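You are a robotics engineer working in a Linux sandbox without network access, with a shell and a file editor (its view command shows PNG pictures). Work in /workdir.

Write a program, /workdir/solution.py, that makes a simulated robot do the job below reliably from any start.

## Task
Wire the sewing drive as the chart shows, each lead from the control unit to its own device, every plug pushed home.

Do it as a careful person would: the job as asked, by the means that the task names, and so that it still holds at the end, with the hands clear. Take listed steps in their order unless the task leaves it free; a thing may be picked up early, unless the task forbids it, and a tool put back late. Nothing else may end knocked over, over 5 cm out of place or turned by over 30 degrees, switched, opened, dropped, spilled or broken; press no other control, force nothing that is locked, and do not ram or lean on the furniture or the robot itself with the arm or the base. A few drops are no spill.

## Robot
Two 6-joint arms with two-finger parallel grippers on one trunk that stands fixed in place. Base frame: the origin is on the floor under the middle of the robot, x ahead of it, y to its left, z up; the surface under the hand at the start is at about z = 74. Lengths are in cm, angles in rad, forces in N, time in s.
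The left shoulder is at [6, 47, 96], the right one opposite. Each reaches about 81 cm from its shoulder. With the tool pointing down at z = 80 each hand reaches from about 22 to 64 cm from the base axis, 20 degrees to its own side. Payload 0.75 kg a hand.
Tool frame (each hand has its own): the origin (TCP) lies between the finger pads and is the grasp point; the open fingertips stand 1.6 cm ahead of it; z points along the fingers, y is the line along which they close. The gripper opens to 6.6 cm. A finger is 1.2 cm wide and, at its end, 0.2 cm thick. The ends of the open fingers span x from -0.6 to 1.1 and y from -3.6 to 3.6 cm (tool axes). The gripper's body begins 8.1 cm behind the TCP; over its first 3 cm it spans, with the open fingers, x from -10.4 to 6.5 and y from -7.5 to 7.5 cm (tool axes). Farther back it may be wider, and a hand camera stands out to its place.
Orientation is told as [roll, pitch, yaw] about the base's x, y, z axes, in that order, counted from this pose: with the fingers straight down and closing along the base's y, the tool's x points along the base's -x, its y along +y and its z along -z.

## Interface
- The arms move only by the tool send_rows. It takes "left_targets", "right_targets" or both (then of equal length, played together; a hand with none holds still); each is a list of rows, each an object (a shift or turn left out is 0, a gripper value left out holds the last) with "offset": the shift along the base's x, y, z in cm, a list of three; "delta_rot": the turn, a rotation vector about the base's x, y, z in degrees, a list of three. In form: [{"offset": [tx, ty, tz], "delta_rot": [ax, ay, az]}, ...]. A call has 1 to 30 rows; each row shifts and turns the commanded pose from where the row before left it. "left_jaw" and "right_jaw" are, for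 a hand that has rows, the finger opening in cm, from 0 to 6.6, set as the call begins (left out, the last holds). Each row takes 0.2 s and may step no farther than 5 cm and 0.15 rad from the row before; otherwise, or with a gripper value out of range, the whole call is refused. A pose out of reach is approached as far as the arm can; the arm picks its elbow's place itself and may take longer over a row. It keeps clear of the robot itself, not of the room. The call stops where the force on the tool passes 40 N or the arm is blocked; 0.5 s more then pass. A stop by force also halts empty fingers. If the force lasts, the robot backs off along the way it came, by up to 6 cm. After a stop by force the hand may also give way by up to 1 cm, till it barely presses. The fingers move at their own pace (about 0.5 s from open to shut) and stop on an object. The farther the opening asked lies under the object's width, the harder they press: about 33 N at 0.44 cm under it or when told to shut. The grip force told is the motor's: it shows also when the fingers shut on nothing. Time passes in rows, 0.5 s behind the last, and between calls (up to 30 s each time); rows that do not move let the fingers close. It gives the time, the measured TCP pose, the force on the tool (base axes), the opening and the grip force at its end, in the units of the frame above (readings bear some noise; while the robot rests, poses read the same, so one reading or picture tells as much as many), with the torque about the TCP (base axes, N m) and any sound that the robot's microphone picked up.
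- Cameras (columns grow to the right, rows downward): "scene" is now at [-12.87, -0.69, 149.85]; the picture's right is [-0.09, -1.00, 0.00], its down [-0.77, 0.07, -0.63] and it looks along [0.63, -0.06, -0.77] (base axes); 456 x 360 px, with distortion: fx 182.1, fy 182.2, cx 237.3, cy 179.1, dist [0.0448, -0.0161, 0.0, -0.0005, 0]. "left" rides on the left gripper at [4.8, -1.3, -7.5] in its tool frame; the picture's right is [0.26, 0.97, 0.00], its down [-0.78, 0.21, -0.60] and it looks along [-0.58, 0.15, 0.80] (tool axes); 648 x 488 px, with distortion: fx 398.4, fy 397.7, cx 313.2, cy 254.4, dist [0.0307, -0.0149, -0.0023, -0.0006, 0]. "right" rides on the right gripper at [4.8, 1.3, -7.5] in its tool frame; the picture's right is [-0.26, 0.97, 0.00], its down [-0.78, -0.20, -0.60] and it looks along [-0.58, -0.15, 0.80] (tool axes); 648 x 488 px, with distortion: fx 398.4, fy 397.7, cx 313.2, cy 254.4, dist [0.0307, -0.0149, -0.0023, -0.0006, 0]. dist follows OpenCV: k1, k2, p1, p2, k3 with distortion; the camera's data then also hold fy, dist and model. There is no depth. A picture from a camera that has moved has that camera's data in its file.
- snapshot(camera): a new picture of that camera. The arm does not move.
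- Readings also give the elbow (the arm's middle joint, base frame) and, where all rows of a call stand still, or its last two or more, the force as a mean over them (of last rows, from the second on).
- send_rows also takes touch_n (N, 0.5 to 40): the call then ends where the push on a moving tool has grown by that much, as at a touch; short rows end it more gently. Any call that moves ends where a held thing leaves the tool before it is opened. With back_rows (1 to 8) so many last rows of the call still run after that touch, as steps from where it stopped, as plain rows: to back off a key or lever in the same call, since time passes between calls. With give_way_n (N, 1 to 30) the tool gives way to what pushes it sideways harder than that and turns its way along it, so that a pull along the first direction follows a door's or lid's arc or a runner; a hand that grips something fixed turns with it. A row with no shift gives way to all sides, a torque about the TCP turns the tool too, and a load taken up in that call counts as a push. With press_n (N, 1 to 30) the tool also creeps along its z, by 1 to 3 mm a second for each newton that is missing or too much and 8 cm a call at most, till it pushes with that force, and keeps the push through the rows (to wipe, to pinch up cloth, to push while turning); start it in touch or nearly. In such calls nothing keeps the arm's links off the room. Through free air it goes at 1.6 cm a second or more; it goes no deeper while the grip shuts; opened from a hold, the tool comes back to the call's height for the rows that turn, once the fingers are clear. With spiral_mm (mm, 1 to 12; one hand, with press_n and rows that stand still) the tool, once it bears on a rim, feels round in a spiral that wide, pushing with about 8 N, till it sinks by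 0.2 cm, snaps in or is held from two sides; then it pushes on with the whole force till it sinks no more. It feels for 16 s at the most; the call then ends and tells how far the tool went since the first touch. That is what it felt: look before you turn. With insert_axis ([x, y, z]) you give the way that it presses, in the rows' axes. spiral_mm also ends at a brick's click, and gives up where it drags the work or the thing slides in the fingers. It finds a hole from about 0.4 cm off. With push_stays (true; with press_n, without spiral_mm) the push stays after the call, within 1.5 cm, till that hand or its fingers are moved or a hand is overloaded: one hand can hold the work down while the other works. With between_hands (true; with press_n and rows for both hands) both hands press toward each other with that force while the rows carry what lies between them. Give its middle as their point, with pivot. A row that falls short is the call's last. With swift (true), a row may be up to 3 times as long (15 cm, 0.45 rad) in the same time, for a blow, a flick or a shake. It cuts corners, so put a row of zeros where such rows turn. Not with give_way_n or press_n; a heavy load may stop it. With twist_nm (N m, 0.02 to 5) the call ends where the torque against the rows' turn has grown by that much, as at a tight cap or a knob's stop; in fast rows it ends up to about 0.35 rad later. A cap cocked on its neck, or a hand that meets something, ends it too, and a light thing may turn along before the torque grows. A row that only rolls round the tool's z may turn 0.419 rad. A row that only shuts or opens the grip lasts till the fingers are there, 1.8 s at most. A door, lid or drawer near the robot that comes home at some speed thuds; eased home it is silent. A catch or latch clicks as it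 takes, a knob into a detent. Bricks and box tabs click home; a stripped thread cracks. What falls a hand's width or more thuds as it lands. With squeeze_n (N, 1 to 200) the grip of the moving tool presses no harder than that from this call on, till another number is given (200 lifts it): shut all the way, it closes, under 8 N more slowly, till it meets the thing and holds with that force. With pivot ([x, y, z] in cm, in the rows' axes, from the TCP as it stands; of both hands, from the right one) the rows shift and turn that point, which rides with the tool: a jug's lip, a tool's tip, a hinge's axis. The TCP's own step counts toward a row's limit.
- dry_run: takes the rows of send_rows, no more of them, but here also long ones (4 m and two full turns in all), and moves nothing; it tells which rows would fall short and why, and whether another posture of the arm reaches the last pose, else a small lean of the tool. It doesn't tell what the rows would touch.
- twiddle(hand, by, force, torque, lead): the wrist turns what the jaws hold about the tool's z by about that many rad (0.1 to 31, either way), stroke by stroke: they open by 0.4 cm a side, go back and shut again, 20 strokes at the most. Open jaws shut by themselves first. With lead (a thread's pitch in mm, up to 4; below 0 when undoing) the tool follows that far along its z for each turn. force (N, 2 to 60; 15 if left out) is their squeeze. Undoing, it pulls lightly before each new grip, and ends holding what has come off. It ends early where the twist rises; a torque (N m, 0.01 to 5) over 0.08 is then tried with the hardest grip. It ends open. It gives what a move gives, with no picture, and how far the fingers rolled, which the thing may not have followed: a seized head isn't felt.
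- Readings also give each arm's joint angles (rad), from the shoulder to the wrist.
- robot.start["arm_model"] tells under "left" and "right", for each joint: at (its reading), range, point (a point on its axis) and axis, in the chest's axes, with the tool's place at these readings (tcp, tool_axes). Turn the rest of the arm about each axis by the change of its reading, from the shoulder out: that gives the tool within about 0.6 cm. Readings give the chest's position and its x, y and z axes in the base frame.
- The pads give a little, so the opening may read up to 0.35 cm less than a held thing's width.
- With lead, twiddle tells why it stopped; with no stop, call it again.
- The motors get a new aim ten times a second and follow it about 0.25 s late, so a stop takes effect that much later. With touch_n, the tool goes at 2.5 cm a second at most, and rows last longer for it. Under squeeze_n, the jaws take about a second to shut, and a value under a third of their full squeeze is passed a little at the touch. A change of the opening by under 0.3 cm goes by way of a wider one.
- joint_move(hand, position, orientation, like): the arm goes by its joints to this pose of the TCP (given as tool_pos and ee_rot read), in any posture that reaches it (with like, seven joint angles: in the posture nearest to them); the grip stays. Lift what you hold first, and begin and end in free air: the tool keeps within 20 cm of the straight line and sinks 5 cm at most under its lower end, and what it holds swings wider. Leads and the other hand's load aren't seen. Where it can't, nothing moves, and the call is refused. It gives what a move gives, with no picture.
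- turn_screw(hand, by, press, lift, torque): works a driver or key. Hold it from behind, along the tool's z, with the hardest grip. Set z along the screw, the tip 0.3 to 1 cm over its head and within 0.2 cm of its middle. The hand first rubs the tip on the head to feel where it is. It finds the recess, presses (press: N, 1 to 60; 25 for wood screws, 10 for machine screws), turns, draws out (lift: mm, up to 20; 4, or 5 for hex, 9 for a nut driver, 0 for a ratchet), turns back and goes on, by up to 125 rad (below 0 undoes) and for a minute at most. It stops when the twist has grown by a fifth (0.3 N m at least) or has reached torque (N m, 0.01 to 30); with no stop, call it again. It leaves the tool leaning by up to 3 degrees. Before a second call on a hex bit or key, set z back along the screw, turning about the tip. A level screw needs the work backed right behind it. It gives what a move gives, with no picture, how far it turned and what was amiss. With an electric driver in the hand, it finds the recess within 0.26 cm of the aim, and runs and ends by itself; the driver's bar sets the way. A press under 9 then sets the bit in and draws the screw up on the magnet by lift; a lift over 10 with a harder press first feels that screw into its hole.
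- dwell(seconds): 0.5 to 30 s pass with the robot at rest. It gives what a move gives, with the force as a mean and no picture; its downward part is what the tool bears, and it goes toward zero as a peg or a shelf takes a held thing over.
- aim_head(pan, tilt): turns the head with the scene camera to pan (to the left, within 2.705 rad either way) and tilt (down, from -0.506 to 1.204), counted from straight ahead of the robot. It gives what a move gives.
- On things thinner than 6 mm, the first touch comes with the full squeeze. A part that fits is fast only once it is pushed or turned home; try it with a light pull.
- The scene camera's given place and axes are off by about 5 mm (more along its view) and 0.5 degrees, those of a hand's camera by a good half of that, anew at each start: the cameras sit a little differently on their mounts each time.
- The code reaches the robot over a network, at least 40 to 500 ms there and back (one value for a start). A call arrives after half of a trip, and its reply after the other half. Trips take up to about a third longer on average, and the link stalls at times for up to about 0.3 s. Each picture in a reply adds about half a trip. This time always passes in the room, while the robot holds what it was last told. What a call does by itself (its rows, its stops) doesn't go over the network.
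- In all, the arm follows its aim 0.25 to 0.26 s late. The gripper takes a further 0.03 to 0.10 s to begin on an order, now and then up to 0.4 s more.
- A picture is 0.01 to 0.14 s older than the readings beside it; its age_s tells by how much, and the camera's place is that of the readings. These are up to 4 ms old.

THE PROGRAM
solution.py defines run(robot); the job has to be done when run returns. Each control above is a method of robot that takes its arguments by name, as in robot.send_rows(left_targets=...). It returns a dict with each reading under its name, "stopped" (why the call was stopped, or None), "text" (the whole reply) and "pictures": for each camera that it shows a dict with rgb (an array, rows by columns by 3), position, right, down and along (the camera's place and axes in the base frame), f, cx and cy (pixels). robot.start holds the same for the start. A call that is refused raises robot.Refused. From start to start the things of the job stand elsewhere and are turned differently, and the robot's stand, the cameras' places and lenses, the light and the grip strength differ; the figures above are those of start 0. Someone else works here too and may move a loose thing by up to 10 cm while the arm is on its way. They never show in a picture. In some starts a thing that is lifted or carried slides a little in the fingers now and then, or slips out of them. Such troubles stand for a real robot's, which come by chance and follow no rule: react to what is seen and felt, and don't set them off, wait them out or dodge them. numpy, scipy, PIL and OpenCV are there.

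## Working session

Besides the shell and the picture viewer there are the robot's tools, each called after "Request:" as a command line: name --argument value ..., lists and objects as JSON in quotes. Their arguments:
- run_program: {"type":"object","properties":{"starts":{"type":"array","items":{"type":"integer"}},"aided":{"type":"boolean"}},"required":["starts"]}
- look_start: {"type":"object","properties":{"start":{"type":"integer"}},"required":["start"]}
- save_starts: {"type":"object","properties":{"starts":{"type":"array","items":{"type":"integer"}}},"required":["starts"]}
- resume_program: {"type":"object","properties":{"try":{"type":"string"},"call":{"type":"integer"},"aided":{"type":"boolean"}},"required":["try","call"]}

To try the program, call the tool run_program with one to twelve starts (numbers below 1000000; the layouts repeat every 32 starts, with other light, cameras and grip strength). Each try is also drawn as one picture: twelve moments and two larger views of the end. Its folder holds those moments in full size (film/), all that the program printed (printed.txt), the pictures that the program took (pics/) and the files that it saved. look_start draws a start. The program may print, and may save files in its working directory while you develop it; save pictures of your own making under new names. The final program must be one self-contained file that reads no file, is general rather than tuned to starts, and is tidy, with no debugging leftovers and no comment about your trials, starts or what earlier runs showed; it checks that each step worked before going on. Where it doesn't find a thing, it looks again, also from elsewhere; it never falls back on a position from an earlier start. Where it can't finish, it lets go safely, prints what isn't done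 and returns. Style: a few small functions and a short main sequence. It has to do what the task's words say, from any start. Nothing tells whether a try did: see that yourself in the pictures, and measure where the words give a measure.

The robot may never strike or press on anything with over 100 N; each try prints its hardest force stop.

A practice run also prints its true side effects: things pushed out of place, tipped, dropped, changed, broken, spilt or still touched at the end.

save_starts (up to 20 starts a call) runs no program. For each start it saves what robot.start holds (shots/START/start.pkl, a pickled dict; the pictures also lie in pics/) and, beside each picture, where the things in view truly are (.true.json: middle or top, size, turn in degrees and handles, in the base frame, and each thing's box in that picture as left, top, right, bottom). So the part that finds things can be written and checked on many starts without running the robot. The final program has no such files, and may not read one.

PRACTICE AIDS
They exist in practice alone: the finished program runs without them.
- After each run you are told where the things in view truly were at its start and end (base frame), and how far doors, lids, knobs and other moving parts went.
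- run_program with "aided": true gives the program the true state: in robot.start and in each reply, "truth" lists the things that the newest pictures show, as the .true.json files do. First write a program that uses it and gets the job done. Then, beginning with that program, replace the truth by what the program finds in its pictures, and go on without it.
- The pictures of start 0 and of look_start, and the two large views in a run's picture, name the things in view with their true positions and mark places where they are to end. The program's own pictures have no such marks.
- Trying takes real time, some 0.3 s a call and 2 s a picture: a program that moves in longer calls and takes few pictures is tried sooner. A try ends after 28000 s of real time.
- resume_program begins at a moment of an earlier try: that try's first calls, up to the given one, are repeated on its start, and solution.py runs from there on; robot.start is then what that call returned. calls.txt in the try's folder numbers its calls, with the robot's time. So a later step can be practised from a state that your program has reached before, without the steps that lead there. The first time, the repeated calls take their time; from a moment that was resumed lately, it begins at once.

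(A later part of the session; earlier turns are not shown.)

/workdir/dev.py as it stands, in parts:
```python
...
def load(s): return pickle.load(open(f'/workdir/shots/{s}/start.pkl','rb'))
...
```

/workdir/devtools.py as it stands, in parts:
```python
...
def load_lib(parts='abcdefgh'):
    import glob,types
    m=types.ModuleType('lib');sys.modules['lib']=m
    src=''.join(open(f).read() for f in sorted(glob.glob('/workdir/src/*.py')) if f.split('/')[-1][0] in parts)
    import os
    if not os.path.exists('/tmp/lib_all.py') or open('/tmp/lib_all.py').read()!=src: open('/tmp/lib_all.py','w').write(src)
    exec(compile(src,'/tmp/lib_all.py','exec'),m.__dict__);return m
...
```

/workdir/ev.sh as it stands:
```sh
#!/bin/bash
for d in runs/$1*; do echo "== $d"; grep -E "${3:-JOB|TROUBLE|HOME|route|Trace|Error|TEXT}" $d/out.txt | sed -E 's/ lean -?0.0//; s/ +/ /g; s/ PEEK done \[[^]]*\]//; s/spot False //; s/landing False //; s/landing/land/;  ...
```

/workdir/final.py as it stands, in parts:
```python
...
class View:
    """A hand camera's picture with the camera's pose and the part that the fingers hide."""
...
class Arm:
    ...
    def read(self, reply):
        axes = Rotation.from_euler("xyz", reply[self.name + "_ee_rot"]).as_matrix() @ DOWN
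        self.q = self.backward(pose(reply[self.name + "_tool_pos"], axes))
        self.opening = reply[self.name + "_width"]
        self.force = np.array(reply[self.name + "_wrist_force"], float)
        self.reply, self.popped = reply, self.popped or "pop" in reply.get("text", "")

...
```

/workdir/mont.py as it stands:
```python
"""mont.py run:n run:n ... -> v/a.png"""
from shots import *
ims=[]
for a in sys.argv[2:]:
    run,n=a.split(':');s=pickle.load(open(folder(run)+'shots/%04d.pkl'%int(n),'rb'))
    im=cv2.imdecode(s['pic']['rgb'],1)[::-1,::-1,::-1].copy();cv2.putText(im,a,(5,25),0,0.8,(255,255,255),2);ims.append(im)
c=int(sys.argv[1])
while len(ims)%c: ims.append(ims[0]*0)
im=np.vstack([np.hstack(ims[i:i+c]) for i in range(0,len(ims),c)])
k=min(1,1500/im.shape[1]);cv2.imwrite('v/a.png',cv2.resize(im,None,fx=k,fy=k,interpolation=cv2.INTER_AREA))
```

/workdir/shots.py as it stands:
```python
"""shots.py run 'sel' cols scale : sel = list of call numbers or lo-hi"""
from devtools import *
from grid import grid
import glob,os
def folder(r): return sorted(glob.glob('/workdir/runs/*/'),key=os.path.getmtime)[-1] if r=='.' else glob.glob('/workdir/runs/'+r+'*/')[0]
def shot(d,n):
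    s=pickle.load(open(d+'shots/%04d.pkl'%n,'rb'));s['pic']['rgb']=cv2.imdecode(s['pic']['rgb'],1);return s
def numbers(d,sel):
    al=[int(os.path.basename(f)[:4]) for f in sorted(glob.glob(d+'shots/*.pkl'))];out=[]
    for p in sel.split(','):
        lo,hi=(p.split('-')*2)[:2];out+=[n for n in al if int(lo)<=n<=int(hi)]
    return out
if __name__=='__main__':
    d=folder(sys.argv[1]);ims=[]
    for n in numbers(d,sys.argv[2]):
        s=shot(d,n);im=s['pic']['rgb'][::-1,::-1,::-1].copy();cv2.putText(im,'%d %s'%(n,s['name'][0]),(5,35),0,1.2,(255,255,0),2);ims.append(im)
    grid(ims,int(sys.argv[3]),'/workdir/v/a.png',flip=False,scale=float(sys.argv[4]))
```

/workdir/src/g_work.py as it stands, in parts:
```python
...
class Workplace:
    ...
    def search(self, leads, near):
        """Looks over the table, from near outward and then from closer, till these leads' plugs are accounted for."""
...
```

Request:
run_program --starts '[284,280,286,278,281,285,275,287]' --aided true

```text
start 284: the program ran to its end; ended at 1354 s after 744 calls; force stops 0; side effects: none; picture: runs/040_start284/film.png
truly, at the start (base frame, cm): yellow lead middle [49.8, -28.2, 74.3]; yellow plug middle [45.4, -40.4, 74.7], turned 152.0 degrees; yellow plug middle [48.8, -42.2, 74.7], turned 152.0 degrees; red lead middle [35.9, -37.0, 74.3]; red plug middle [32.7, -24.5, 74.7], turned 6.0 degrees; red plug middle [36.5, -24.1, 74.7], turned 6.0 degrees; blue lead middle [49.9, 20.8, 74.4]; blue plug middle [46.8, 9.5, 74.7], turned 150.0 degrees; blue plug middle [50.1, 7.6, 74.7], turned 150.0 degrees; green lead middle [41.7, 28.0, 74.3]; green plug middle [32.6, 38.6, 74.7], turned 33.0 degrees; green plug middle [35.8, 40.7, 74.7], turned 33.0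 degrees; white lead middle [31.6, -16.0, 74.3]; white plug middle [29.1, -4.8, 74.7], turned -4.0 degrees; white plug middle [32.8, -5.1, 74.7], turned -4.0 degrees
truly, at the end (base frame, cm): yellow lead middle [41.1, 15.7, 75.2]; yellow plug middle [51.9, 1.4, 77.2], turned -90.0 degrees; yellow plug middle [52.0, 30.0, 77.2], turned 90.0 degrees; red lead middle [39.1, 6.7, 75.2]; red plug middle [50.9, 15.5, 77.2], turned -90.0 degrees; red plug middle [50.9, -2.8, 77.2], turned -89.0 degrees; blue lead middle [39.4, -15.0, 75.5]; blue plug middle [51.1, -7.0, 77.2], turned 92.0 degrees; blue plug middle [51.0, -27.0, 77.2], turned 90.0 degrees; green lead middle [40.7, -23.7, 76.4]; green plug middle [51.9, -37.5, 77.2], turned 90.0 degrees; green plug middle [51.9, -11.2, 77.2], turned 90.0 degrees; white lead middle [41.5, -29.8, 75.4]; white plug middle [50.9, -15.4, 77.2], turned -90.0 degrees; white plug middle [50.9, -46.5, 77.1], turned 80.0 degrees
the yellow plug has slipped out of the fingers
the red plug is no longer where it was seen
all plugs are home

start 280: the program ran to its end; ended at 1237 s after 768 calls; force stops 0; side effects: none; picture: runs/040_start280/film.png
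truly, at the start (base frame, cm): yellow lead middle [34.8, -30.0, 74.3]; yellow plug middle [38.7, -43.4, 74.7], turned -156.0 degrees; yellow plug middle [42.1, -41.8, 74.7], turned -156.0 degrees; red lead middle [26.4, -31.7, 74.3]; red plug middle [24.7, -18.9, 74.7], turned -1.0 degrees; blue lead middle [44.6, 24.2, 74.3]; blue plug middle [42.5, 11.2, 74.7], turned 179.0 degrees; blue plug middle [46.3, 11.1, 74.7], turned 179.0 degrees; green lead middle [41.0, 36.2, 74.3]; green plug middle [38.8, 48.5, 74.7], turned 25.0 degrees; green plug middle [42.2, 50.2, 74.7], turned 25.0 degrees; white lead middle [36.4, -16.1, 74.3]; white plug middle [28.7, -5.6, 74.7], turned 28.0 degrees; white plug middle [32.1, -3.8, 74.7], turned 28.0 degrees; wiring chart middle [64.9, -6.5, 87.3], turned -90.0 degrees
truly, at the end (base frame, cm): yellow lead middle [36.6, 21.3, 76.8]; yellow plug middle [47.0, 35.0, 77.2], turned 90.0 degrees; red lead middle [35.4, 11.2, 75.5]; red plug middle [45.8, 20.4, 77.1], turned -88.0 degrees; blue lead middle [35.5, -14.4, 77.4]; blue plug middle [46.0, -22.0, 77.2], turned -90.0 degrees; blue plug middle [46.1, -2.0, 77.2], turned 91.0 degrees; green lead middle [36.0, -19.3, 76.8]; green plug middle [47.0, -32.5, 77.2], turned -90.0 degrees; green plug middle [46.9, -6.2, 77.2], turned -90.0 degrees; white lead middle [38.0, -26.9, 76.5]; white plug middle [45.9, -41.5, 77.2], turned -90.0 degrees
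the green plug has slipped out of the fingers
the red plug sits too awkwardly in the fingers
all plugs are home

start 286: the program ran to its end; ended at 1270 s after 684 calls; force stops 0; side effects: none; picture: runs/040_start286/film.png
truly, at the start (base frame, cm): yellow lead middle [46.6, -8.8, 74.3]; yellow plug middle [43.7, -22.4, 74.7], turned 176.0 degrees; yellow plug middle [47.5, -22.7, 74.7], turned 176.0 degrees; red lead middle [38.1, -25.0, 74.3]; red plug middle [31.0, -14.3, 74.7], turned 25.0 degrees; red plug middle [34.4, -12.6, 74.7], turned 25.0 degrees; blue lead middle [44.2, 30.0, 74.3]; blue plug middle [42.8, 16.9, 74.7], turned -178.0 degrees; blue plug middle [46.6, 17.0, 74.7], turned -178.0 degrees; green lead middle [30.5, 39.2, 74.3]; green plug middle [30.4, 53.1, 74.7], turned -8.0 degrees; green plug middle [34.2, 52.6, 74.7], turned -8.0 degrees; white lead middle [37.1, 3.7, 74.3]; white plug middle [29.3, 14.0, 74.7], turned 29.0 degrees; white plug middle [32.6, 15.8, 74.7], turned 29.0 degrees; wiring chart middle [69.9, 3.5, 87.3], turned -90.0 degrees
truly, at the end (base frame, cm): yellow lead middle [40.6, 30.9, 75.6]; yellow plug middle [52.0, 45.0, 77.2], turned 90.0 degrees; yellow plug middle [51.9, 16.4, 77.2], turned 89.0 degrees; red lead middle [44.0, 19.6, 75.8]; red plug middle [50.8, 12.2, 77.2], turned -91.0 degrees; red plug middle [50.9, 30.5, 77.2], turned 90.0 degrees; blue lead middle [40.1, -1.8, 77.0]; blue plug middle [51.1, -12.0, 77.2], turned 90.0 degrees; blue plug middle [51.0, 8.0, 77.2], turned -89.0 degrees; green lead middle [40.3, -9.9, 75.7]; green plug middle [51.9, -22.5, 77.2], turned 90.0 degrees; green plug middle [52.0, 3.8, 77.2], turned -90.0 degrees; white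 lead middle [41.4, -15.9, 75.3]; white plug middle [51.0, -0.4, 77.2], turned -90.0 degrees; white plug middle [50.9, -31.5, 77.2], turned -90.0 degrees
the yellow plug has slipped out of the fingers
all plugs are home

start 278: the program ran to its end; ended at 1422 s after 697 calls; force stops 0; side effects: none; picture: runs/040_start278/film.png
truly, at the start (base frame, cm): yellow lead middle [41.5, -27.1, 74.3]; yellow plug middle [37.1, -40.3, 74.7], turned 169.0 degrees; yellow plug middle [40.8, -41.0, 74.7], turned 169.0 degrees; red lead middle [23.5, -47.0, 74.3]; red plug middle [25.1, -34.2, 74.7], turned -15.0 degrees; red plug middle [28.7, -35.2, 74.7], turned -15.0 degrees; blue lead middle [37.5, 13.6, 74.3]; blue plug middle [38.2, 0.4, 74.7], turned -168.0 degrees; blue plug middle [42.0, 1.2, 74.7], turned -168.0 degrees; green lead middle [26.8, 13.0, 74.3]; green plug middle [26.8, 27.0, 74.7], turned -8.0 degrees; green plug middle [30.5, 26.5, 74.7], turned -8.0 degrees; white lead middle [36.9, -25.4, 74.3]; white plug middle [34.3, -14.4, 74.7], turned 32.0 degrees; white plug middle [37.5, -12.4, 74.7], turned 32.0 degrees; wiring chart middle [64.9, -16.5, 87.3], turned -90.0 degrees
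truly, at the end (base frame, cm): yellow lead middle [36.4, 10.1, 75.9]; yellow plug middle [46.9, 25.0, 77.2], turned -90.0 degrees; yellow plug middle [46.9, -3.6, 77.2], turned 88.0 degrees; red lead middle [33.9, 1.0, 75.2]; red plug middle [45.9, 10.5, 77.2], turned -90.0 degrees; red plug middle [45.8, -7.8, 77.2], turned -90.0 degrees; blue lead middle [37.7, -24.3, 76.5]; blue plug middle [46.1, -32.0, 77.2], turned -90.0 degrees; blue plug middle [46.1, -12.0, 77.2], turned 89.0 degrees; green lead middle [35.0, -29.0, 76.0]; green plug middle [46.9, -42.5, 77.2], turned 90.0 degrees; green plug middle [47.0, -16.2, 77.2], turned 90.0 degrees; white lead middle [36.7, -36.2, 75.3]; white plug middle [45.9, -51.5, 77.2], turned 91.0 degrees; white plug middle [45.8, -20.4, 77.2], turned -90.0 degrees
the green plug has slipped out of the fingers
all plugs are home

start 281: the program ran to its end; ended at 1283 s after 720 calls; force stops 0; side effects: none; picture: runs/040_start281/film.png
truly, at the start (base frame, cm): yellow lead middle [47.6, -31.3, 74.3]; yellow plug middle [45.3, -45.1, 74.7], turned 179.0 degrees; yellow plug middle [49.1, -45.2, 74.7], turned 178.0 degrees; red lead middle [37.2, -38.1, 74.3]; red plug middle [29.2, -28.0, 74.7], turned 30.0 degrees; red plug middle [32.4, -26.1, 74.7], turned 30.0 degrees; blue lead middle [30.5, 21.7, 74.3]; blue plug middle [30.9, 8.5, 74.7], turned -170.0 degrees; blue plug middle [34.6, 9.2, 74.7], turned -170.0 degrees; green lead middle [45.0, 32.6, 74.3]; green plug middle [42.1, 46.3, 74.7], turned 4.0 degrees; green plug middle [45.9, 46.6, 74.7], turned 4.0 degrees; white lead middle [40.5, -10.5, 74.3]; white plug middle [33.0, 0.1, 74.7], turned 27.0 degrees; white plug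 middle [36.4, 1.8, 74.7], turned 27.0 degrees; wiring chart middle [69.9, -6.5, 87.3], turned -90.0 degrees
truly, at the end (base frame, cm): yellow lead middle [40.8, 19.8, 75.4]; yellow plug middle [51.9, 6.4, 77.2], turned 90.0 degrees; yellow plug middle [51.9, 35.0, 77.2], turned -90.0 degrees; red lead middle [40.4, 14.9, 75.5]; red plug middle [50.9, 20.5, 77.2], turned -90.0 degrees; red plug middle [50.8, 2.3, 77.2], turned -91.0 degrees; blue lead middle [41.3, -12.1, 75.2]; blue plug middle [51.0, -2.0, 77.2], turned -89.0 degrees; blue plug middle [51.1, -22.0, 77.2], turned -90.0 degrees; green lead middle [41.0, -19.0, 75.8]; green plug middle [51.9, -32.5, 77.2], turned -90.0 degrees; green plug middle [52.0, -6.2, 77.2], turned 90.0 degrees; white lead middle [44.1, -26.0, 75.3]; white plug middle [50.9, -41.4, 77.2], turned -92.0 degrees; white plug middle [50.9, -10.4, 77.2], turned -89.0 degrees
the yellow plug has slipped out of the fingers
all plugs are home

start 285: the program ran to its end; ended at 1529 s after 816 calls; force stops 0; side effects: none; picture: runs/040_start285/film.png
truly, at the start (base frame, cm): yellow lead middle [43.5, -8.5, 74.3]; yellow plug middle [38.5, -21.5, 74.7], turned 167.0 degrees; yellow plug middle [42.2, -22.4, 74.7], turned 167.0 degrees; red lead middle [36.5, -23.4, 74.3]; red plug middle [31.3, -12.3, 74.7], turned 30.0 degrees; red plug middle [34.6, -10.4, 74.7], turned 30.0 degrees; blue lead middle [37.7, 36.6, 74.3]; blue plug middle [36.3, 23.5, 74.7], turned -178.0 degrees; blue plug middle [40.1, 23.6, 74.7], turned -178.0 degrees; green lead middle [44.8, 39.6, 74.3]; green plug middle [40.0, 52.7, 74.7], turned 13.0 degrees; green plug middle [43.7, 53.5, 74.7], turned 13.0 degrees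; white lead middle [34.7, 2.5, 74.3]; white plug middle [36.2, 15.3, 74.7], turned -15.0 degrees; white plug middle [39.9, 14.3, 74.7], turned -15.0 degrees; wiring chart middle [69.9, 3.5, 87.3], turned -90.0 degrees
truly, at the end (base frame, cm): yellow lead middle [41.7, 31.2, 76.9]; yellow plug middle [51.9, 16.4, 77.2], turned 90.0 degrees; yellow plug middle [51.9, 45.0, 77.2], turned 90.0 degrees; red lead middle [39.1, 21.3, 75.5]; red plug middle [50.9, 30.5, 77.2], turned -90.0 degrees; blue lead middle [45.4, -5.8, 79.2]; blue plug middle [51.1, 8.0, 77.2], turned -89.0 degrees; blue plug middle [51.1, -12.1, 77.2], turned 93.0 degrees; green lead middle [40.3, -9.4, 75.5]; green plug middle [51.9, 3.8, 77.2], turned 90.0 degrees; green plug middle [51.9, -22.5, 77.2], turned -90.0 degrees; white lead middle [43.5, -16.2, 75.7]; white plug middle [50.9, -31.4, 77.2], turned -92.0 degrees
the yellow plug has slipped out of the fingers
the blue plug is not seen between the fingers as it should be
all plugs are home

start 275: the program ran to its end; ended at 1454 s after 852 calls; force stops 0; side effects: none; picture: runs/040_start275/film.png
truly, at the start (base frame, cm): yellow lead middle [41.4, -29.7, 74.3]; yellow plug middle [45.4, -43.1, 74.7], turned -154.0 degrees; yellow plug middle [48.8, -41.4, 74.7], turned -155.0 degrees; red lead middle [33.5, -49.2, 74.3]; red plug middle [36.2, -36.6, 74.7], turned -21.0 degrees; red plug middle [39.7, -37.9, 74.7], turned -21.0 degrees; blue lead middle [51.3, 22.1, 74.3]; blue plug middle [52.5, 12.4, 74.7], turned 152.0 degrees; blue plug middle [55.8, 10.6, 74.7], turned 152.0 degrees; green lead middle [48.9, 19.7, 74.4]; green plug middle [45.0, 32.0, 74.7], turned 28.0 degrees;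 green plug middle [48.3, 33.8, 74.7], turned 28.0 degrees; white lead middle [40.1, -16.9, 74.4]; white plug middle [40.1, -3.8, 74.7], turned -6.0 degrees; white plug middle [44.2, -4.7, 74.7], turned -12.0 degrees
truly, at the end (base frame, cm): yellow lead middle [46.8, 11.9, 76.9]; yellow plug middle [56.9, -3.6, 77.2], turned 90.0 degrees; yellow plug middle [56.9, 25.0, 77.2], turned 91.0 degrees; red lead middle [48.0, 1.7, 76.1]; red plug middle [55.9, 10.5, 77.3], turned 91.0 degrees; red plug middle [55.9, -7.7, 77.2], turned -93.0 degrees; blue lead middle [45.0, -25.4, 75.8]; blue plug middle [56.1, -32.0, 77.2], turned -90.0 degrees; blue plug middle [56.0, -12.0, 77.2], turned -90.0 degrees; green lead middle [45.3, -29.0, 75.9]; green plug middle [56.9, -42.5, 77.2], turned -89.0 degrees; green plug middle [56.9, -16.2, 77.2], turned 90.0 degrees; white lead middle [46.1, -35.7, 75.8]; white plug middle [55.9, -20.4, 77.2], turned -89.0 degrees; white plug middle [55.9, -51.5, 77.2], turned -91.0 degrees
the green plug has slipped out of the fingers
the fingers did not close squarely on the red plug alone
the fingers did not close squarely on the red plug alone
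the fingers did not close squarely on the red plug alone
the fingers did not close squarely on the red plug alone
the fingers did not close squarely on the red plug alone
the fingers did not close squarely on the red plug alone
all plugs are home

start 287: the program ran to its end; ended at 1337 s after 776 calls; force stops 0; side effects: none; picture: runs/040_start287/film.png
truly, at the start (base frame, cm): yellow lead middle [36.4, -16.7, 74.4]; yellow plug middle [41.7, -29.5, 74.7], turned -151.0 degrees; yellow plug middle [45.0, -27.7, 74.7], turned -149.0 degrees; red lead middle [33.0, -13.0, 74.4]; red plug middle [39.7, -2.1, 74.7], turned -42.0 degrees; red plug middle [42.7, -4.5, 74.7], turned -40.0 degrees; blue lead middle [31.5, 39.2, 74.3]; blue plug middle [34.4, 26.4, 74.7], turned -162.0 degrees; blue plug middle [37.8, 27.6, 74.7], turned -160.0 degrees; green lead middle [24.6, 40.9, 74.4]; green plug middle [28.4, 53.9, 74.7], turned -28.0 degrees; green plug middle [31.9, 53.0, 74.7], turned -17.0 degrees; white lead middle [27.0, 3.9, 74.3]; white plug middle [31.2, 16.2, 74.7], turned -27.0 degrees; white plug middle [34.6, 14.4, 74.7], turned -28.0 degrees; wiring chart middle [64.9, 3.5, 87.3], turned -90.0 degrees
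truly, at the end (base frame, cm): yellow lead middle [41.6, 33.8, 76.9]; yellow plug middle [46.9, 16.4, 77.2], turned -90.0 degrees; yellow plug middle [46.9, 45.0, 77.2], turned 89.0 degrees; red lead middle [38.4, 24.4, 75.8]; red plug middle [45.9, 30.5, 77.3], turned -89.0 degrees; red plug middle [45.8, 12.2, 77.2], turned 89.0 degrees; blue lead middle [36.3, -1.9, 75.7]; blue plug middle [46.1, 8.0, 77.2], turned 91.0 degrees; blue plug middle [46.1, -12.0, 77.2], turned -91.0 degrees; green lead middle [35.4, -7.6, 75.9]; green plug middle [46.9, -22.5, 77.2], turned 90.0 degrees; green plug middle [46.9, 3.8, 77.2], turned -89.0 degrees; white lead middle [38.2, -16.1, 75.8]; white plug middle [45.8, -0.4, 77.2], turned 91.0 degrees; white plug middle [45.9, -31.4, 77.2], turned -91.0 degrees
the yellow plug has slipped out of the fingers
all plugs are home
```

```bash
cd /workdir; python - <<'E'
import glob,re
for f in sorted(glob.glob('runs/040*/out.txt')):
    L=open(f).read().split('\n');print('==',f[5:-8])
    for i,l in enumerate(L):
        if 'push cut short' in l:
            out=[]
            for k in L[i+1:]:
                k=re.sub(' +',' ',k)
                if ' JOB ' in k: w=k.split();out.append('%s JOB %s %s %s'%(w[0],w[2],w[3],re.search(r'from \(.*?\)',k)[0]))
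                elif 'TROUBLE' in k: out.append(k.replace('TROUBLE ','')[:50])
                elif 'HOME' in k: out.append(' '.join(k.split()[:4]));break
            print('  ',l.split()[0],' | '.join(out))
E
./ev.sh 040_start275 190 'JOB (left|right) red|TROUBLE|width|hover fit' | awk '$1>480' | head -50
```

```text
== 040_start275
   254 265 injected: fingers off | 268 the green plug has slipped out of the fingers | 274 JOB right green from (-2.5 -4.2 3.1 yaw 0) | 301 HOME green -4.20
   507 570 HOME yellow 37.00
== 040_start278
   280 291 injected: fingers off | 294 the green plug has slipped out of the fingers | 302 JOB right green from (-2.3 -30.6 2.9 yaw 0) | 327 HOME green -30.50
   520 582 HOME yellow 8.40
== 040_start280
   406 417 injected: fingers off | 420 the green plug has slipped out of the fingers | 426 JOB right green from (-2.5 -30.4 3.1 yaw 0) | 451 HOME green -30.50
   532 591 HOME yellow 8.40
== 040_start281
   142 152 injected: fingers off | 155 the yellow plug has slipped out of the fingers | 163 JOB left yellow from (-2.5 37.0 3.1 yaw 0) | 188 HOME yellow 37.00
   398 451 HOME green -4.20
== 040_start284
   275 285 injected: fingers off | 288 the yellow plug has slipped out of the fingers | 294 JOB left yellow from (-2.4 8.4 3.1 yaw 0) | 320 HOME yellow 8.40
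   542 597 HOME green -30.50
== 040_start285
   149 157 injected: fingers off | 160 the yellow plug has slipped out of the fingers | 166 JOB left yellow from (-2.5 37.0 3.1 yaw 0) | 190 HOME yellow 37.00
   745 797 HOME green -30.50
== 040_start286
   254 264 injected: fingers off | 267 the yellow plug has slipped out of the fingers | 275 JOB left yellow from (-2.7 37.0 3.2 yaw 0) | 299 HOME yellow 37.00
   612 665 HOME green -30.50
== 040_start287
   443 453 injected: fingers off | 456 the yellow plug has slipped out of the fingers | 464 JOB left yellow from (-2.7 37.0 3.0 yaw 0) | 491 HOME yellow 37.00
   699 755 HOME green -30.50
== runs/040_start275
490 hover fit 0.79 [-0.01 0.05 0.13 -3.03 -4.47 1.88] roll 0 vs truth [ 3.04 -0.97 0.08] pitch -0.5 yaw -0.9
495 width 1.45
507 TROUBLE injected: push cut short
575 JOB right red cost 27.4 grasp 5.8 -0.95 pitch 40 from (-19.5 -25.9 y 80) land (-17.0 -6.0 y -99) to 4.20
578 hover fit 0.67 [ 0.03 0.26 0.01 -0.11 -0.42 -0.07] roll 0 vs truth [-0.22 0.22 0.01] pitch 0.0 yaw 0.9
583 width 1.90
627 JOB right red cost 21.9 grasp 8.1 -0.55 pitch -20 back crossed from (-14.8 -11.5 y -100) spot (-18.0 6.1 y -90) to None
630 hover fit 0.81 [-0.19 0.07 1.03 36.35 29.69 19.4 ] roll -33 vs truth [-0.1 -0.48 -0.06] pitch 53.5 yaw -13.1
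630 TROUBLE replan roll -33 tilt 34
632 JOB right red cost 23.4 grasp 1.2 0.35 pitch 40 from (-1.5 4.2 3.2 yaw 0) land (-10.0 -16.0 y -92) to 4.20
635 hover fit 0.91 [-0.11 -0.02 0.22 -0.56 4.18 0.96] roll 0 vs truth [-0.81 0.16 0.08] pitch 9.2 yaw 0.9
640 width 1.88
693 JOB right red cost 17.5 grasp 3.3 -0.10 pitch -10 back from (-8.1 -14.7 y -50) spot (-18.0 8.1 y -90) to None
695 hover fit 0.71 [-0.2 0.13 0.16 2.15 1.66 -0.64] roll 0 vs truth [ 0.23 0.37 -0.08] pitch -5.3 yaw -0.4
700 width 1.91
706 JOB left red cost 2.5 grasp 1.5 -0.55 pitch 28 from (-18.1 7.4 y -80) to 22.50
709 hover fit 0.87 [-0.02 -0.01 -0.14 1.05 -0.24 1.36] roll 0 vs truth [-0.07 0.84 -0.14] pitch 1.0 yaw -1.4
714 width 0.00
714 TROUBLE the fingers did not close squarely on the red plug alone
720 JOB left red cost 1.2 grasp 0.4 -0.10 pitch 40 from (-22.0 3.2 y -100) to 22.50
723 hover fit 0.84 [ 0.08 -0.03 -0.18 0.05 -0.3 1.98] roll 0 vs truth [-0.42 0.7 -0.18] pitch 0.1 yaw -1.0
728 width 0.00
728 TROUBLE the fingers did not close squarely on the red plug alone
734 JOB left red cost 4.1 grasp 3.3 -0.55 pitch 35 from (-21.1 2.1 y -100) to 22.50
738 hover fit 0.85 [ 0.14 -0. -0.13 1.14 -0.53 3.89] roll 0 vs truth [-0.3 0.64 -0.13] pitch 1.2 yaw -1.9
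743 width 0.02
743 TROUBLE the fingers did not close squarely on the red plug alone
749 JOB left red cost 3.8 grasp 3.1 -0.10 pitch 40 from (-19.0 1.4 y -90) to 22.50
753 hover fit 0.77 [ 0.1 -0.04 -0.11 1.53 -0.18 3.62] roll 0 vs truth [-0.14 0.7 -0.11] pitch 1.5 yaw -1.6
758 width 0.01
758 TROUBLE the fingers did not close squarely on the red plug alone
764 JOB left red cost 4.4 grasp 3.6 -0.55 pitch 35 from (-16.9 0.0 y -69) to 22.50
768 hover fit 0.96 [-0.03 0.01 -0.1 0.57 0.11 -4.27] roll 0 vs truth [-0.05 0.73 -0.1 ] pitch 0.6 yaw -1.7
773 width 0.58
773 TROUBLE the fingers did not close squarely on the red plug alone
780 JOB left red cost 4.9 grasp 4.2 -0.10 pitch 40 from (-15.4 -1.0 y -69) to 22.50
784 hover fit 0.89 [ 0.12 -0.12 -0.15 -0.69 -0.02 -0.77] roll 0 vs truth [-0.07 0.68 -0.15] pitch -0.7 yaw -1.2
789 width 0.01
789 TROUBLE the fingers did not close squarely on the red plug alone
796 JOB left red cost 4.1 grasp 3.5 -0.55 pitch 40 from (-12.9 -1.2 y -60) to 22.50
800 hover fit 0.79 [ 0.03 0.02 -0.07 0.44 -0.51 3.45] roll 0 vs truth [ 0.16 0.54 -0.07] pitch 0.1 yaw -2.5
805 width 1.86
```

```bash
cd /workdir; sed -E 's/ +/ /g' runs/040_start275/out.txt | awk '$1>=700 && $1<=810' | grep -E 'down|look|TEXT|width' | cut -c1-130; python mont.py 4 040_start275:706 040_start275:709 040_start275:720 040_start275:723 040_start275:734 040_start275:738 040_start275:764 040_start275:768 040_start275:780 040_start275:784 040_start275:796 040_start275:800
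```

```text
700 width 1.91
700 put down (-18.0 8.1 0.7 yaw -90)
706 look right True (-19.5 2.4 17.9 yaw 179) jump [ 0.02 -0.03 -0.04 0.06 0.02 -0.02] rt 770
709 look left False (-19.5 8.8 3.1 yaw 100) jump [ 0. -0.03 -0. -0.05 -0.07 0.04] rt 774
713 down [ 0.04 -0.03 -0.07 -0.06 -0.17 -0.24]
714 width 0.00
720 look right False (-20.2 3.8 16.4 yaw 179) jump [ 0.04 0. -0.05 -0.05 0.07 0.03] rt 782
723 look left False (-22.9 4.7 3.1 yaw 81) jump [ 0.04 -0.06 0.04 -0.06 -0.05 -0.01] rt 785
727 down [ 0.06 -0.48 1.09 -1.11 -0.48 -0.2 ]
728 width 0.00
734 look right True (-22.2 4.6 16.7 yaw 179) jump [ 0.01 0. -0.01 0.06 -0.01 0.03] rt 793
738 look left False (-22.2 3.9 3.1 yaw 80) jump [ 0.01 -0.03 0.02 -0.04 -0.11 -0.01] rt 798
742 down [-0.13 -0.41 1.11 -0.62 -0.29 0.15]
743 width 0.02
749 look right True (-23.4 8.4 16.6 yaw 179) jump [ 0. 0.03 -0.03 0.08 0.06 0.03] rt 807
753 look left False (-20.3 2.7 3.1 yaw 90) jump [-0. -0.04 0.01 -0.05 -0.06 0.05] rt 812
757 down [-0.1 -0.59 1.11 -1.4 -0.55 -0.49]
758 width 0.01
764 look right False (-22.7 7.6 16.7 yaw 179) jump [ 0.03 0.01 -0. 0.04 0.01 -0.01] rt 823
768 look left False (-19.4 1.2 3.0 yaw 109) jump [ 0.06 -0.06 -0.01 -0. -0.05 -0.07] rt 827
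772 down [ 1.09 0.62 -0.09 -0.26 -0.06 1.33]
773 width 0.58
780 look right True (-18.5 1.8 16.9 yaw 179) jump [ 0. 0.03 -0.01 0.06 -0.03 0.01] rt 836
784 look left False (-17.4 -0.3 3.4 yaw 109) jump [ 0.03 -0. 0. -0.06 -0.04 0. ] rt 841
788 down [ 0.22 -0.44 1.17 -1.18 -0.97 -0.12]
789 width 0.01
796 look right True (-19.8 4.9 16.3 yaw 179) jump [ 0.01 0. -0.03 0.14 -0.03 -0.05] rt 850
800 look left False (-15.0 -0.1 3.0 yaw 119) jump [ 0.03 -0.03 0.03 0.04 -0.09 -0.02] rt 855
804 down [ 0.16 0.14 -0.11 -0.05 -0.06 0.42]
805 width 1.86
808 look left True (-7.5 22.0 8.2 yaw -179) jump [ 0.03 0. -0. -0. -0.06 -0.05] rt 866
```

View /workdir/v/a.png

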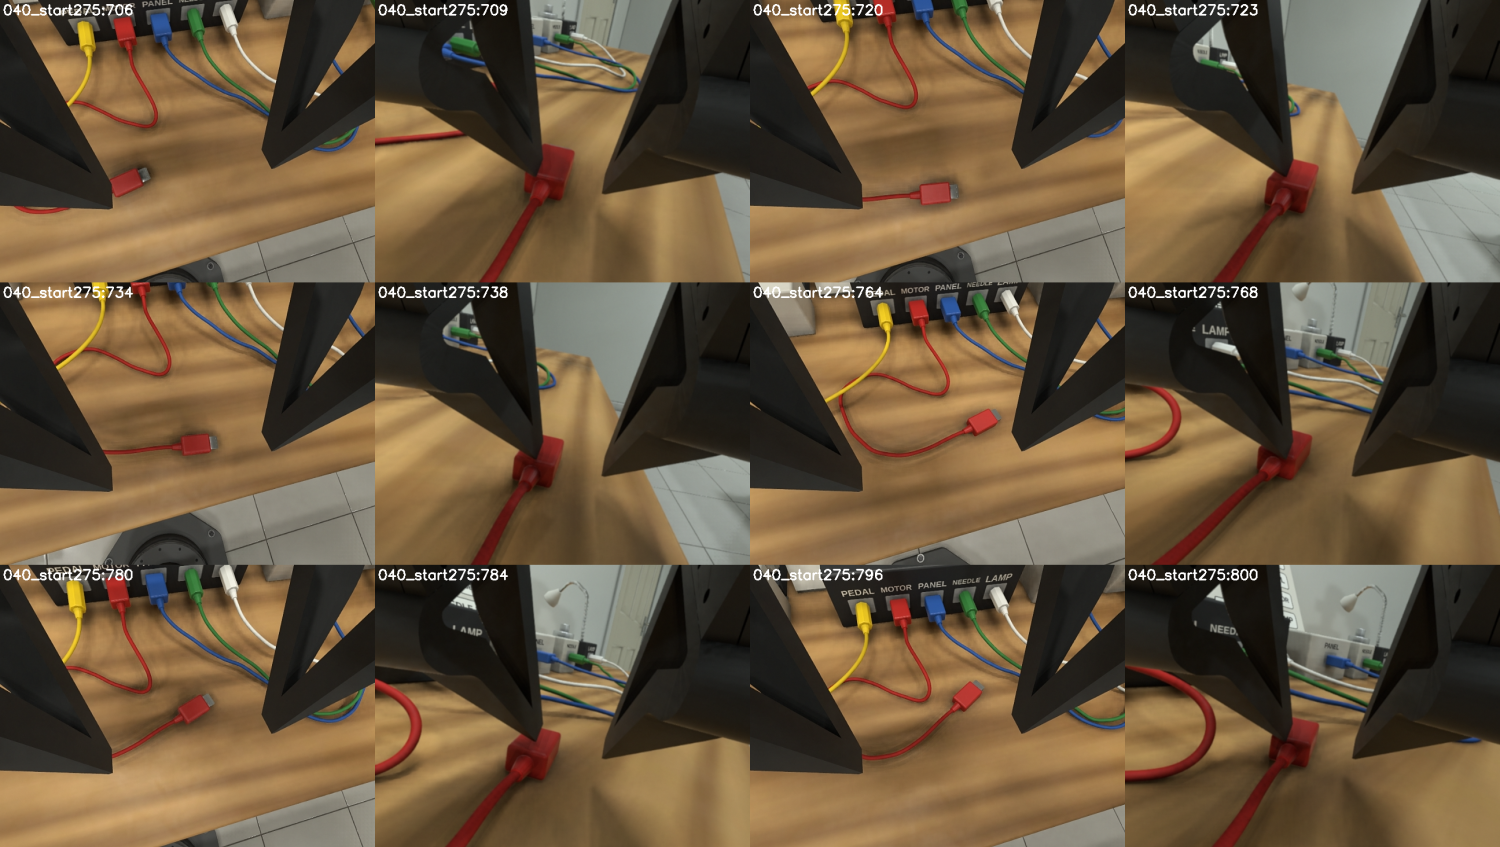

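```bash
cd /workdir; cat > t66.py <<'E'
from devtools import *
import glob,gzip,re
L=load_lib()
for f in sorted(glob.glob('runs/%s/ck_*.pkl'%sys.argv[1]),key=lambda f:int(re.findall(r'\d+',f)[-1])):
    p=pickle.load(gzip.open(f));print(f.split('/')[-1],*['%d %s | %s'%(len(a.sightings),a.errors[:6]*57,a.errors[12:]*[1,1,1,57,57,57]) for a in p.arms[:1]])
E
python t66.py 040_start275; sed -E 's/ +/ /g' runs/040_start275/out.txt | grep -E 'JOB|hold fit' | cut -c1-75 | awk '/JOB/{on=($3=="left")} on'; cat src/c_view.py | sed -n 1,75p; sed -n 1,200p src/b_rig.py | grep -n -i -A3 finger
```

```text
ck_37.pkl 8 [-0.12  0.13  0.    0.53 -0.08 -1.  ] | [ 0.11  0.07 -0.56 -0.07  0.04  0.01]
ck_66.pkl 9 [-0.1   0.12 -0.05  0.54 -0.02 -0.96] | [ 0.12  0.12 -0.61 -0.03  0.04  0.01]
ck_112.pkl 9 [-0.1   0.12 -0.05  0.54 -0.02 -0.96] | [ 0.12  0.12 -0.61 -0.03  0.04  0.01]
ck_144.pkl 9 [-0.1   0.12 -0.05  0.54 -0.02 -0.96] | [ 0.12  0.12 -0.61 -0.03  0.04  0.01]
ck_179.pkl 11 [-0.07  0.08 -0.11  0.54  0.03 -0.89] | [ 0.12  0.13 -0.62 -0.02  0.03 -0.  ]
ck_235.pkl 11 [-0.07  0.08 -0.11  0.54  0.03 -0.89] | [ 0.12  0.13 -0.62 -0.02  0.03 -0.  ]
ck_274.pkl 11 [-0.07  0.08 -0.11  0.54  0.03 -0.89] | [ 0.12  0.13 -0.62 -0.02  0.03 -0.  ]
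ck_301.pkl 11 [-0.07  0.08 -0.11  0.54  0.03 -0.89] | [ 0.12  0.13 -0.62 -0.02  0.03 -0.  ]
ck_336.pkl 14 [-0.08  0.06 -0.09  0.53  0.01 -0.91] | [ 0.12  0.12 -0.62 -0.02  0.02 -0.01]
ck_342.pkl 14 [-0.08  0.06 -0.09  0.53  0.01 -0.91] | [ 0.12  0.12 -0.62 -0.02  0.02 -0.01]
ck_386.pkl 14 [-0.08  0.06 -0.09  0.53  0.01 -0.91] | [ 0.12  0.12 -0.62 -0.02  0.02 -0.01]
ck_423.pkl 14 [-0.08  0.06 -0.09  0.53  0.01 -0.91] | [ 0.12  0.12 -0.62 -0.02  0.02 -0.01]
ck_488.pkl 18 [-0.06  0.06 -0.17  0.53  0.06 -0.87] | [ 0.14  0.14 -0.64 -0.03  0.01 -0.02]
ck_570.pkl 22 [-0.07  0.01 -0.19  0.55  0.1  -0.89] | [ 0.14  0.15 -0.65 -0.03 -0.   -0.03]
ck_625.pkl 22 [-0.07  0.01 -0.19  0.55  0.1  -0.89] | [ 0.14  0.15 -0.65 -0.03 -0.   -0.03]
ck_632.pkl 22 [-0.07  0.01 -0.19  0.55  0.1  -0.89] | [ 0.14  0.15 -0.65 -0.03 -0.   -0.03]
ck_691.pkl 22 [-0.07  0.01 -0.19  0.55  0.1  -0.89] | [ 0.14  0.15 -0.65 -0.03 -0.   -0.03]
ck_706.pkl 22 [-0.07  0.01 -0.19  0.55  0.1  -0.89] | [ 0.14  0.15 -0.65 -0.03 -0.   -0.03]
ck_720.pkl 22 [-0.07  0.01 -0.19  0.55  0.1  -0.89] | [ 0.14  0.15 -0.65 -0.03 -0.   -0.03]
ck_734.pkl 22 [-0.07  0.01 -0.19  0.55  0.1  -0.89] | [ 0.14  0.15 -0.65 -0.03 -0.   -0.03]
ck_749.pkl 22 [-0.07  0.01 -0.19  0.55  0.1  -0.89] | [ 0.14  0.15 -0.65 -0.03 -0.   -0.03]
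ck_764.pkl 22 [-0.07  0.01 -0.19  0.55  0.1  -0.89] | [ 0.14  0.15 -0.65 -0.03 -0.   -0.03]
ck_780.pkl 22 [-0.07  0.01 -0.19  0.55  0.1  -0.89] | [ 0.14  0.15 -0.65 -0.03 -0.   -0.03]
ck_796.pkl 22 [-0.07  0.01 -0.19  0.55  0.1  -0.89] | [ 0.14  0.15 -0.65 -0.03 -0.   -0.03]
150 JOB left green cost 10.1 grasp 0.1 -0.10 pitch 28 lean 0.0 from (-12.1 
306 JOB left blue cost 17.4 grasp 4.7 -0.95 pitch -29 lean 0.2 from (-4.9 2
428 JOB left yellow cost 9.7 grasp 3.1 -0.55 pitch 40 lean 0.0 from (-11.4 
447 hold fit True 0.90 [-0.05 -0.08 -0.11 -0.32 -0.09 -0.7 ] vs truth [ 2.6
450 hold fit False 0.95 [-0.02 0. 0.01 -0.04 -0.03 0.35] vs truth [ 2.76 -0
488 JOB left yellow cost 0.3 grasp 0.1 -0.10 pitch 20 lean 0.0 from (-17.2 
497 hold fit False 0.69 [ 0.31 -0.05 -0.23 -0.16 -5.79 -1.48] vs truth [ 3.
500 hold fit True 0.71 [ 0. -0. 0.03 0.07 -0.76 -0.73] vs truth [ 3.01 0.45
523 hold fit False 0.77 [-0.05 0.01 0.09 -0.03 -3.7 1.09] vs truth [ 3.06 -
535 hold fit True 0.83 [-0.04 -0.01 0.06 0.01 -1.62 -0.34] vs truth [ 3.16 
538 hold fit True 0.84 [-0.02 -0.02 0.01 0.13 -0.51 -0.21] vs truth [ 3.1 0
706 JOB left red cost 2.5 grasp 1.5 -0.55 pitch 28 lean 0.0 from (-18.1 7.4
720 JOB left red cost 1.2 grasp 0.4 -0.10 pitch 40 lean 0.0 from (-22.0 3.2
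734 JOB left red cost 4.1 grasp 3.3 -0.55 pitch 35 lean 0.0 from (-21.1 2.1
749 JOB left red cost 3.8 grasp 3.1 -0.10 pitch 40 lean 0.0 from (-19.0 1.4
764 JOB left red cost 4.4 grasp 3.6 -0.55 pitch 35 lean 0.0 from (-16.9 0.0
780 JOB left red cost 4.9 grasp 4.2 -0.10 pitch 40 lean 0.0 from (-15.4 -1.
796 JOB left red cost 4.1 grasp 3.5 -0.55 pitch 40 lean 0.0 from (-12.9 -1.
808 hold fit True 0.92 [ 1.18 -0.05 -0.04 0.18 -0.38 -0.4 ] vs truth [ 0.98
811 hold fit True 0.92 [ 0. -0.02 0.02 -0.27 -1.25 0.01] vs truth [ 0.88 -0
# ---------------------------------------------------------------- pictures

def slopes_of(image):
    return np.stack([cv2.Sobel(image, -1, 1, 0), cv2.Sobel(image, -1, 0, 1)], -1) / 8


class View:
    """A hand camera's picture with the camera's pose and the part that the fingers hide."""

    def __init__(self, picture, camera, mount, opening, margin=4):
        self.rgb, self.camera, self.mount, self.opening = picture["rgb"], camera, mount, opening
        self.f = picture["f"]
        self.focal = np.array([self.f, picture.get("fy", self.f)])
        self.centre = np.array([picture["cx"], picture["cy"]])
        self.dist = picture.get("dist", np.zeros(5))
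        self.hidden = np.zeros(self.rgb.shape[:2], np.float32)
        for side in (1, -1):
            for part in FINGER:
                self.hide(apply(inverse(mount), (part + opening / 2 * Y) * [1, side, 1]), margin)
        grey = cv2.cvtColor(self.rgb, cv2.COLOR_RGB2GRAY).astype(np.float32)
        sharp, level = cv2.GaussianBlur(grey, (0, 0), 0.9), cv2.GaussianBlur(grey, (0, 0), 2.5) + 25
        self.slopes = np.dstack([slopes_of(sharp), level])

    def pixels(self, seen):
        """Pixels of points given in the camera's frame."""
        flat = np.clip(seen[..., :2] / np.maximum(seen[..., 2:], 0.3), -1.6, 1.6)
        x, y = flat[..., 0], flat[..., 1]
        k1, k2, p1, p2, k3 = self.dist
        r2 = np.minimum(x * x + y * y, 1.5)
        grow = 1 + r2 * (k1 + r2 * (k2 + r2 * k3))
        bent = np.stack([x * grow + 2 * p1 * x * y + p2 * (r2 + 2 * x * x),
                         y * grow + p1 * (r2 + 2 * y * y) + 2 * p2 * x * y], -1)
        return bent * self.focal + self.centre

    def hide(self, corners, margin):
        """Marks as hidden the convex body with these corners (camera frame)."""
        points = np.concatenate([(s * corners[:, None] + (1 - s) * corners).reshape(-1, 3) for s in (0, 0.2, 0.5)])
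        points = points[(points[:, 2] > 0.8) & (np.abs(points[:, :2]).max(1) < 1.6 * points[:, 2])]
        if len(points):
            hull = cv2.convexHull(self.pixels(points).round().astype(np.int32))
            cv2.fillConvexPoly(self.hidden, hull, 1)
            cv2.polylines(self.hidden, [hull], True, 1, 2 * margin)

    @staticmethod
    def sample(image, pixels, outside=0):
        grid = pixels.astype(np.float32).reshape(len(pixels), -1, 2)
        values = cv2.remap(image, grid, None, cv2.INTER_LINEAR, borderValue=(outside,) * 4)
        return values.reshape(pixels.shape[:-1] + image.shape[2:])

    def project(self, points, camera=None):
        """The pixels at which these places of the bench appear, and whether they are in sight."""
        seen = apply(inverse(self.camera if camera is None else camera), points)
        pixels = np.where(seen[..., 2:] > 2, self.pixels(seen), -9)
        return pixels, self.sample(self.hidden, pixels, 1) < 0.01

    def edges_in_picture(self, edges, camera):
        """Each edge point in the camera's frame, its pixel, and the picture's normal there."""
        axes = camera[:3, :3]
        seen = apply(inverse(camera), edges[:, :3])
        at = self.pixels(seen)
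        normal = unit(self.pixels(seen + 0.02 * edges[:, 3:6] @ axes) - at)[:, ::-1] * [1, -1]
        side = ((self.pixels(seen + 0.02 * edges[:, 6:9] @ axes) - at) * normal).sum(1)
        return seen, at, normal * np.sign(side)[:, None]


def fit_edges(view, camera, edges_from, slopes, expected, stiffness, gates):
    """Moves the camera's pose till a model's edges lie on the picture's.

    slopes holds the x and y slopes of an image and the level that they are measured against.
    The pose is drawn toward the expected one. Returns the pose, the information that the
    picture gives on it, and how well each edge point was matched.
    """
    for gate in gates:
        edges = edges_from(camera)
        if len(edges) < 8:
71:# One finger as convex parts in the tool frame, y counted outward from its pad.
72:FINGER = [
73-    np.array([(-0.62, 0, 1.65), (0.62, 0, 1.65), (-0.62, 0.25, 1.65), (0.62, 0.25, 1.65),
74-              (-1.25, 0, -3), (-1.25, 2.0, -3), (1.8, 0, -3), (1.8, 2.0, -3),
75-              (-1.8, 0, -7), (-1.8, 3, -7), (2.0, 0.2, -5.5), (2.0, 2.3, -5.5)]),
--
80:FINGER_FACES = [ConvexHull(part).equations for part in FINGER]
81-
82-
83-def block(low, high, step=1.2):
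--
93:FINGER_POINTS = np.concatenate([s * FINGER[0][:4] + (1 - s) * FINGER[0][[4, 6, 5, 7]] for s in np.linspace(0.2, 0.8, 4)]
94:                               + FINGER)
95-# What stands on the bench, each as its lowest and highest corner: the boxes with a margin at their brows,
96-# the treadle, the motor, the sensor's knob, the lamp's neck and head, and the leaning chart in steps.
97-FIXTURES = [((x, b.y - b.half_width, z), (BOX_DEPTH + 0.5, b.y + b.half_width, b.height + 0.1))
```

```bash
cd /workdir; cat > t67.py <<'E'
from devtools import *
L=load_lib();ims=[]
for a in sys.argv[1:]:
    run,n=a.split(':');s=pickle.load(open('runs/%s/shots/%04d.pkl'%(run,int(n)),'rb'))
    pic={**s['pic'],'rgb':cv2.imdecode(s['pic']['rgb'],1)}
    v=L.View(pic,s['camera'],s['mount'],s['opening'],0)
    im=pic['rgb'][...,::-1].copy()
    cs,_=cv2.findContours(v.hidden.astype(np.uint8),cv2.RETR_LIST,cv2.CHAIN_APPROX_NONE);cv2.drawContours(im,cs,-1,(0,255,0),1)
    im=im[::-1,::-1].copy();cv2.putText(im,'%s %s w %.2f'%(n,s['name'],s['opening']),(5,25),0,0.8,(255,255,255),2);ims.append(im)
c=3
while len(ims)%c: ims.append(ims[0]*0)
im=np.vstack([np.hstack(ims[i:i+c]) for i in range(0,len(ims),c)])
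k=min(1,1600/im.shape[1]);cv2.imwrite('v/a.png',cv2.resize(im,None,fx=k,fy=k,interpolation=cv2.INTER_AREA))
E
grep -E 'look left' runs/040_start275/out.txt | awk '{printf $1" "}'; python t67.py 040_start275:490 040_start275:709 040_start275:723 040_start275:800 040_start275:808 040_start275:695
```

```text
3 5 7 9 11 13 35 37 63 147 153 179 304 306 309 336 428 430 447 450 485 488 490 497 500 523 535 538 569 709 723 738 753 768 784 800 808 811 831 848 850 
```

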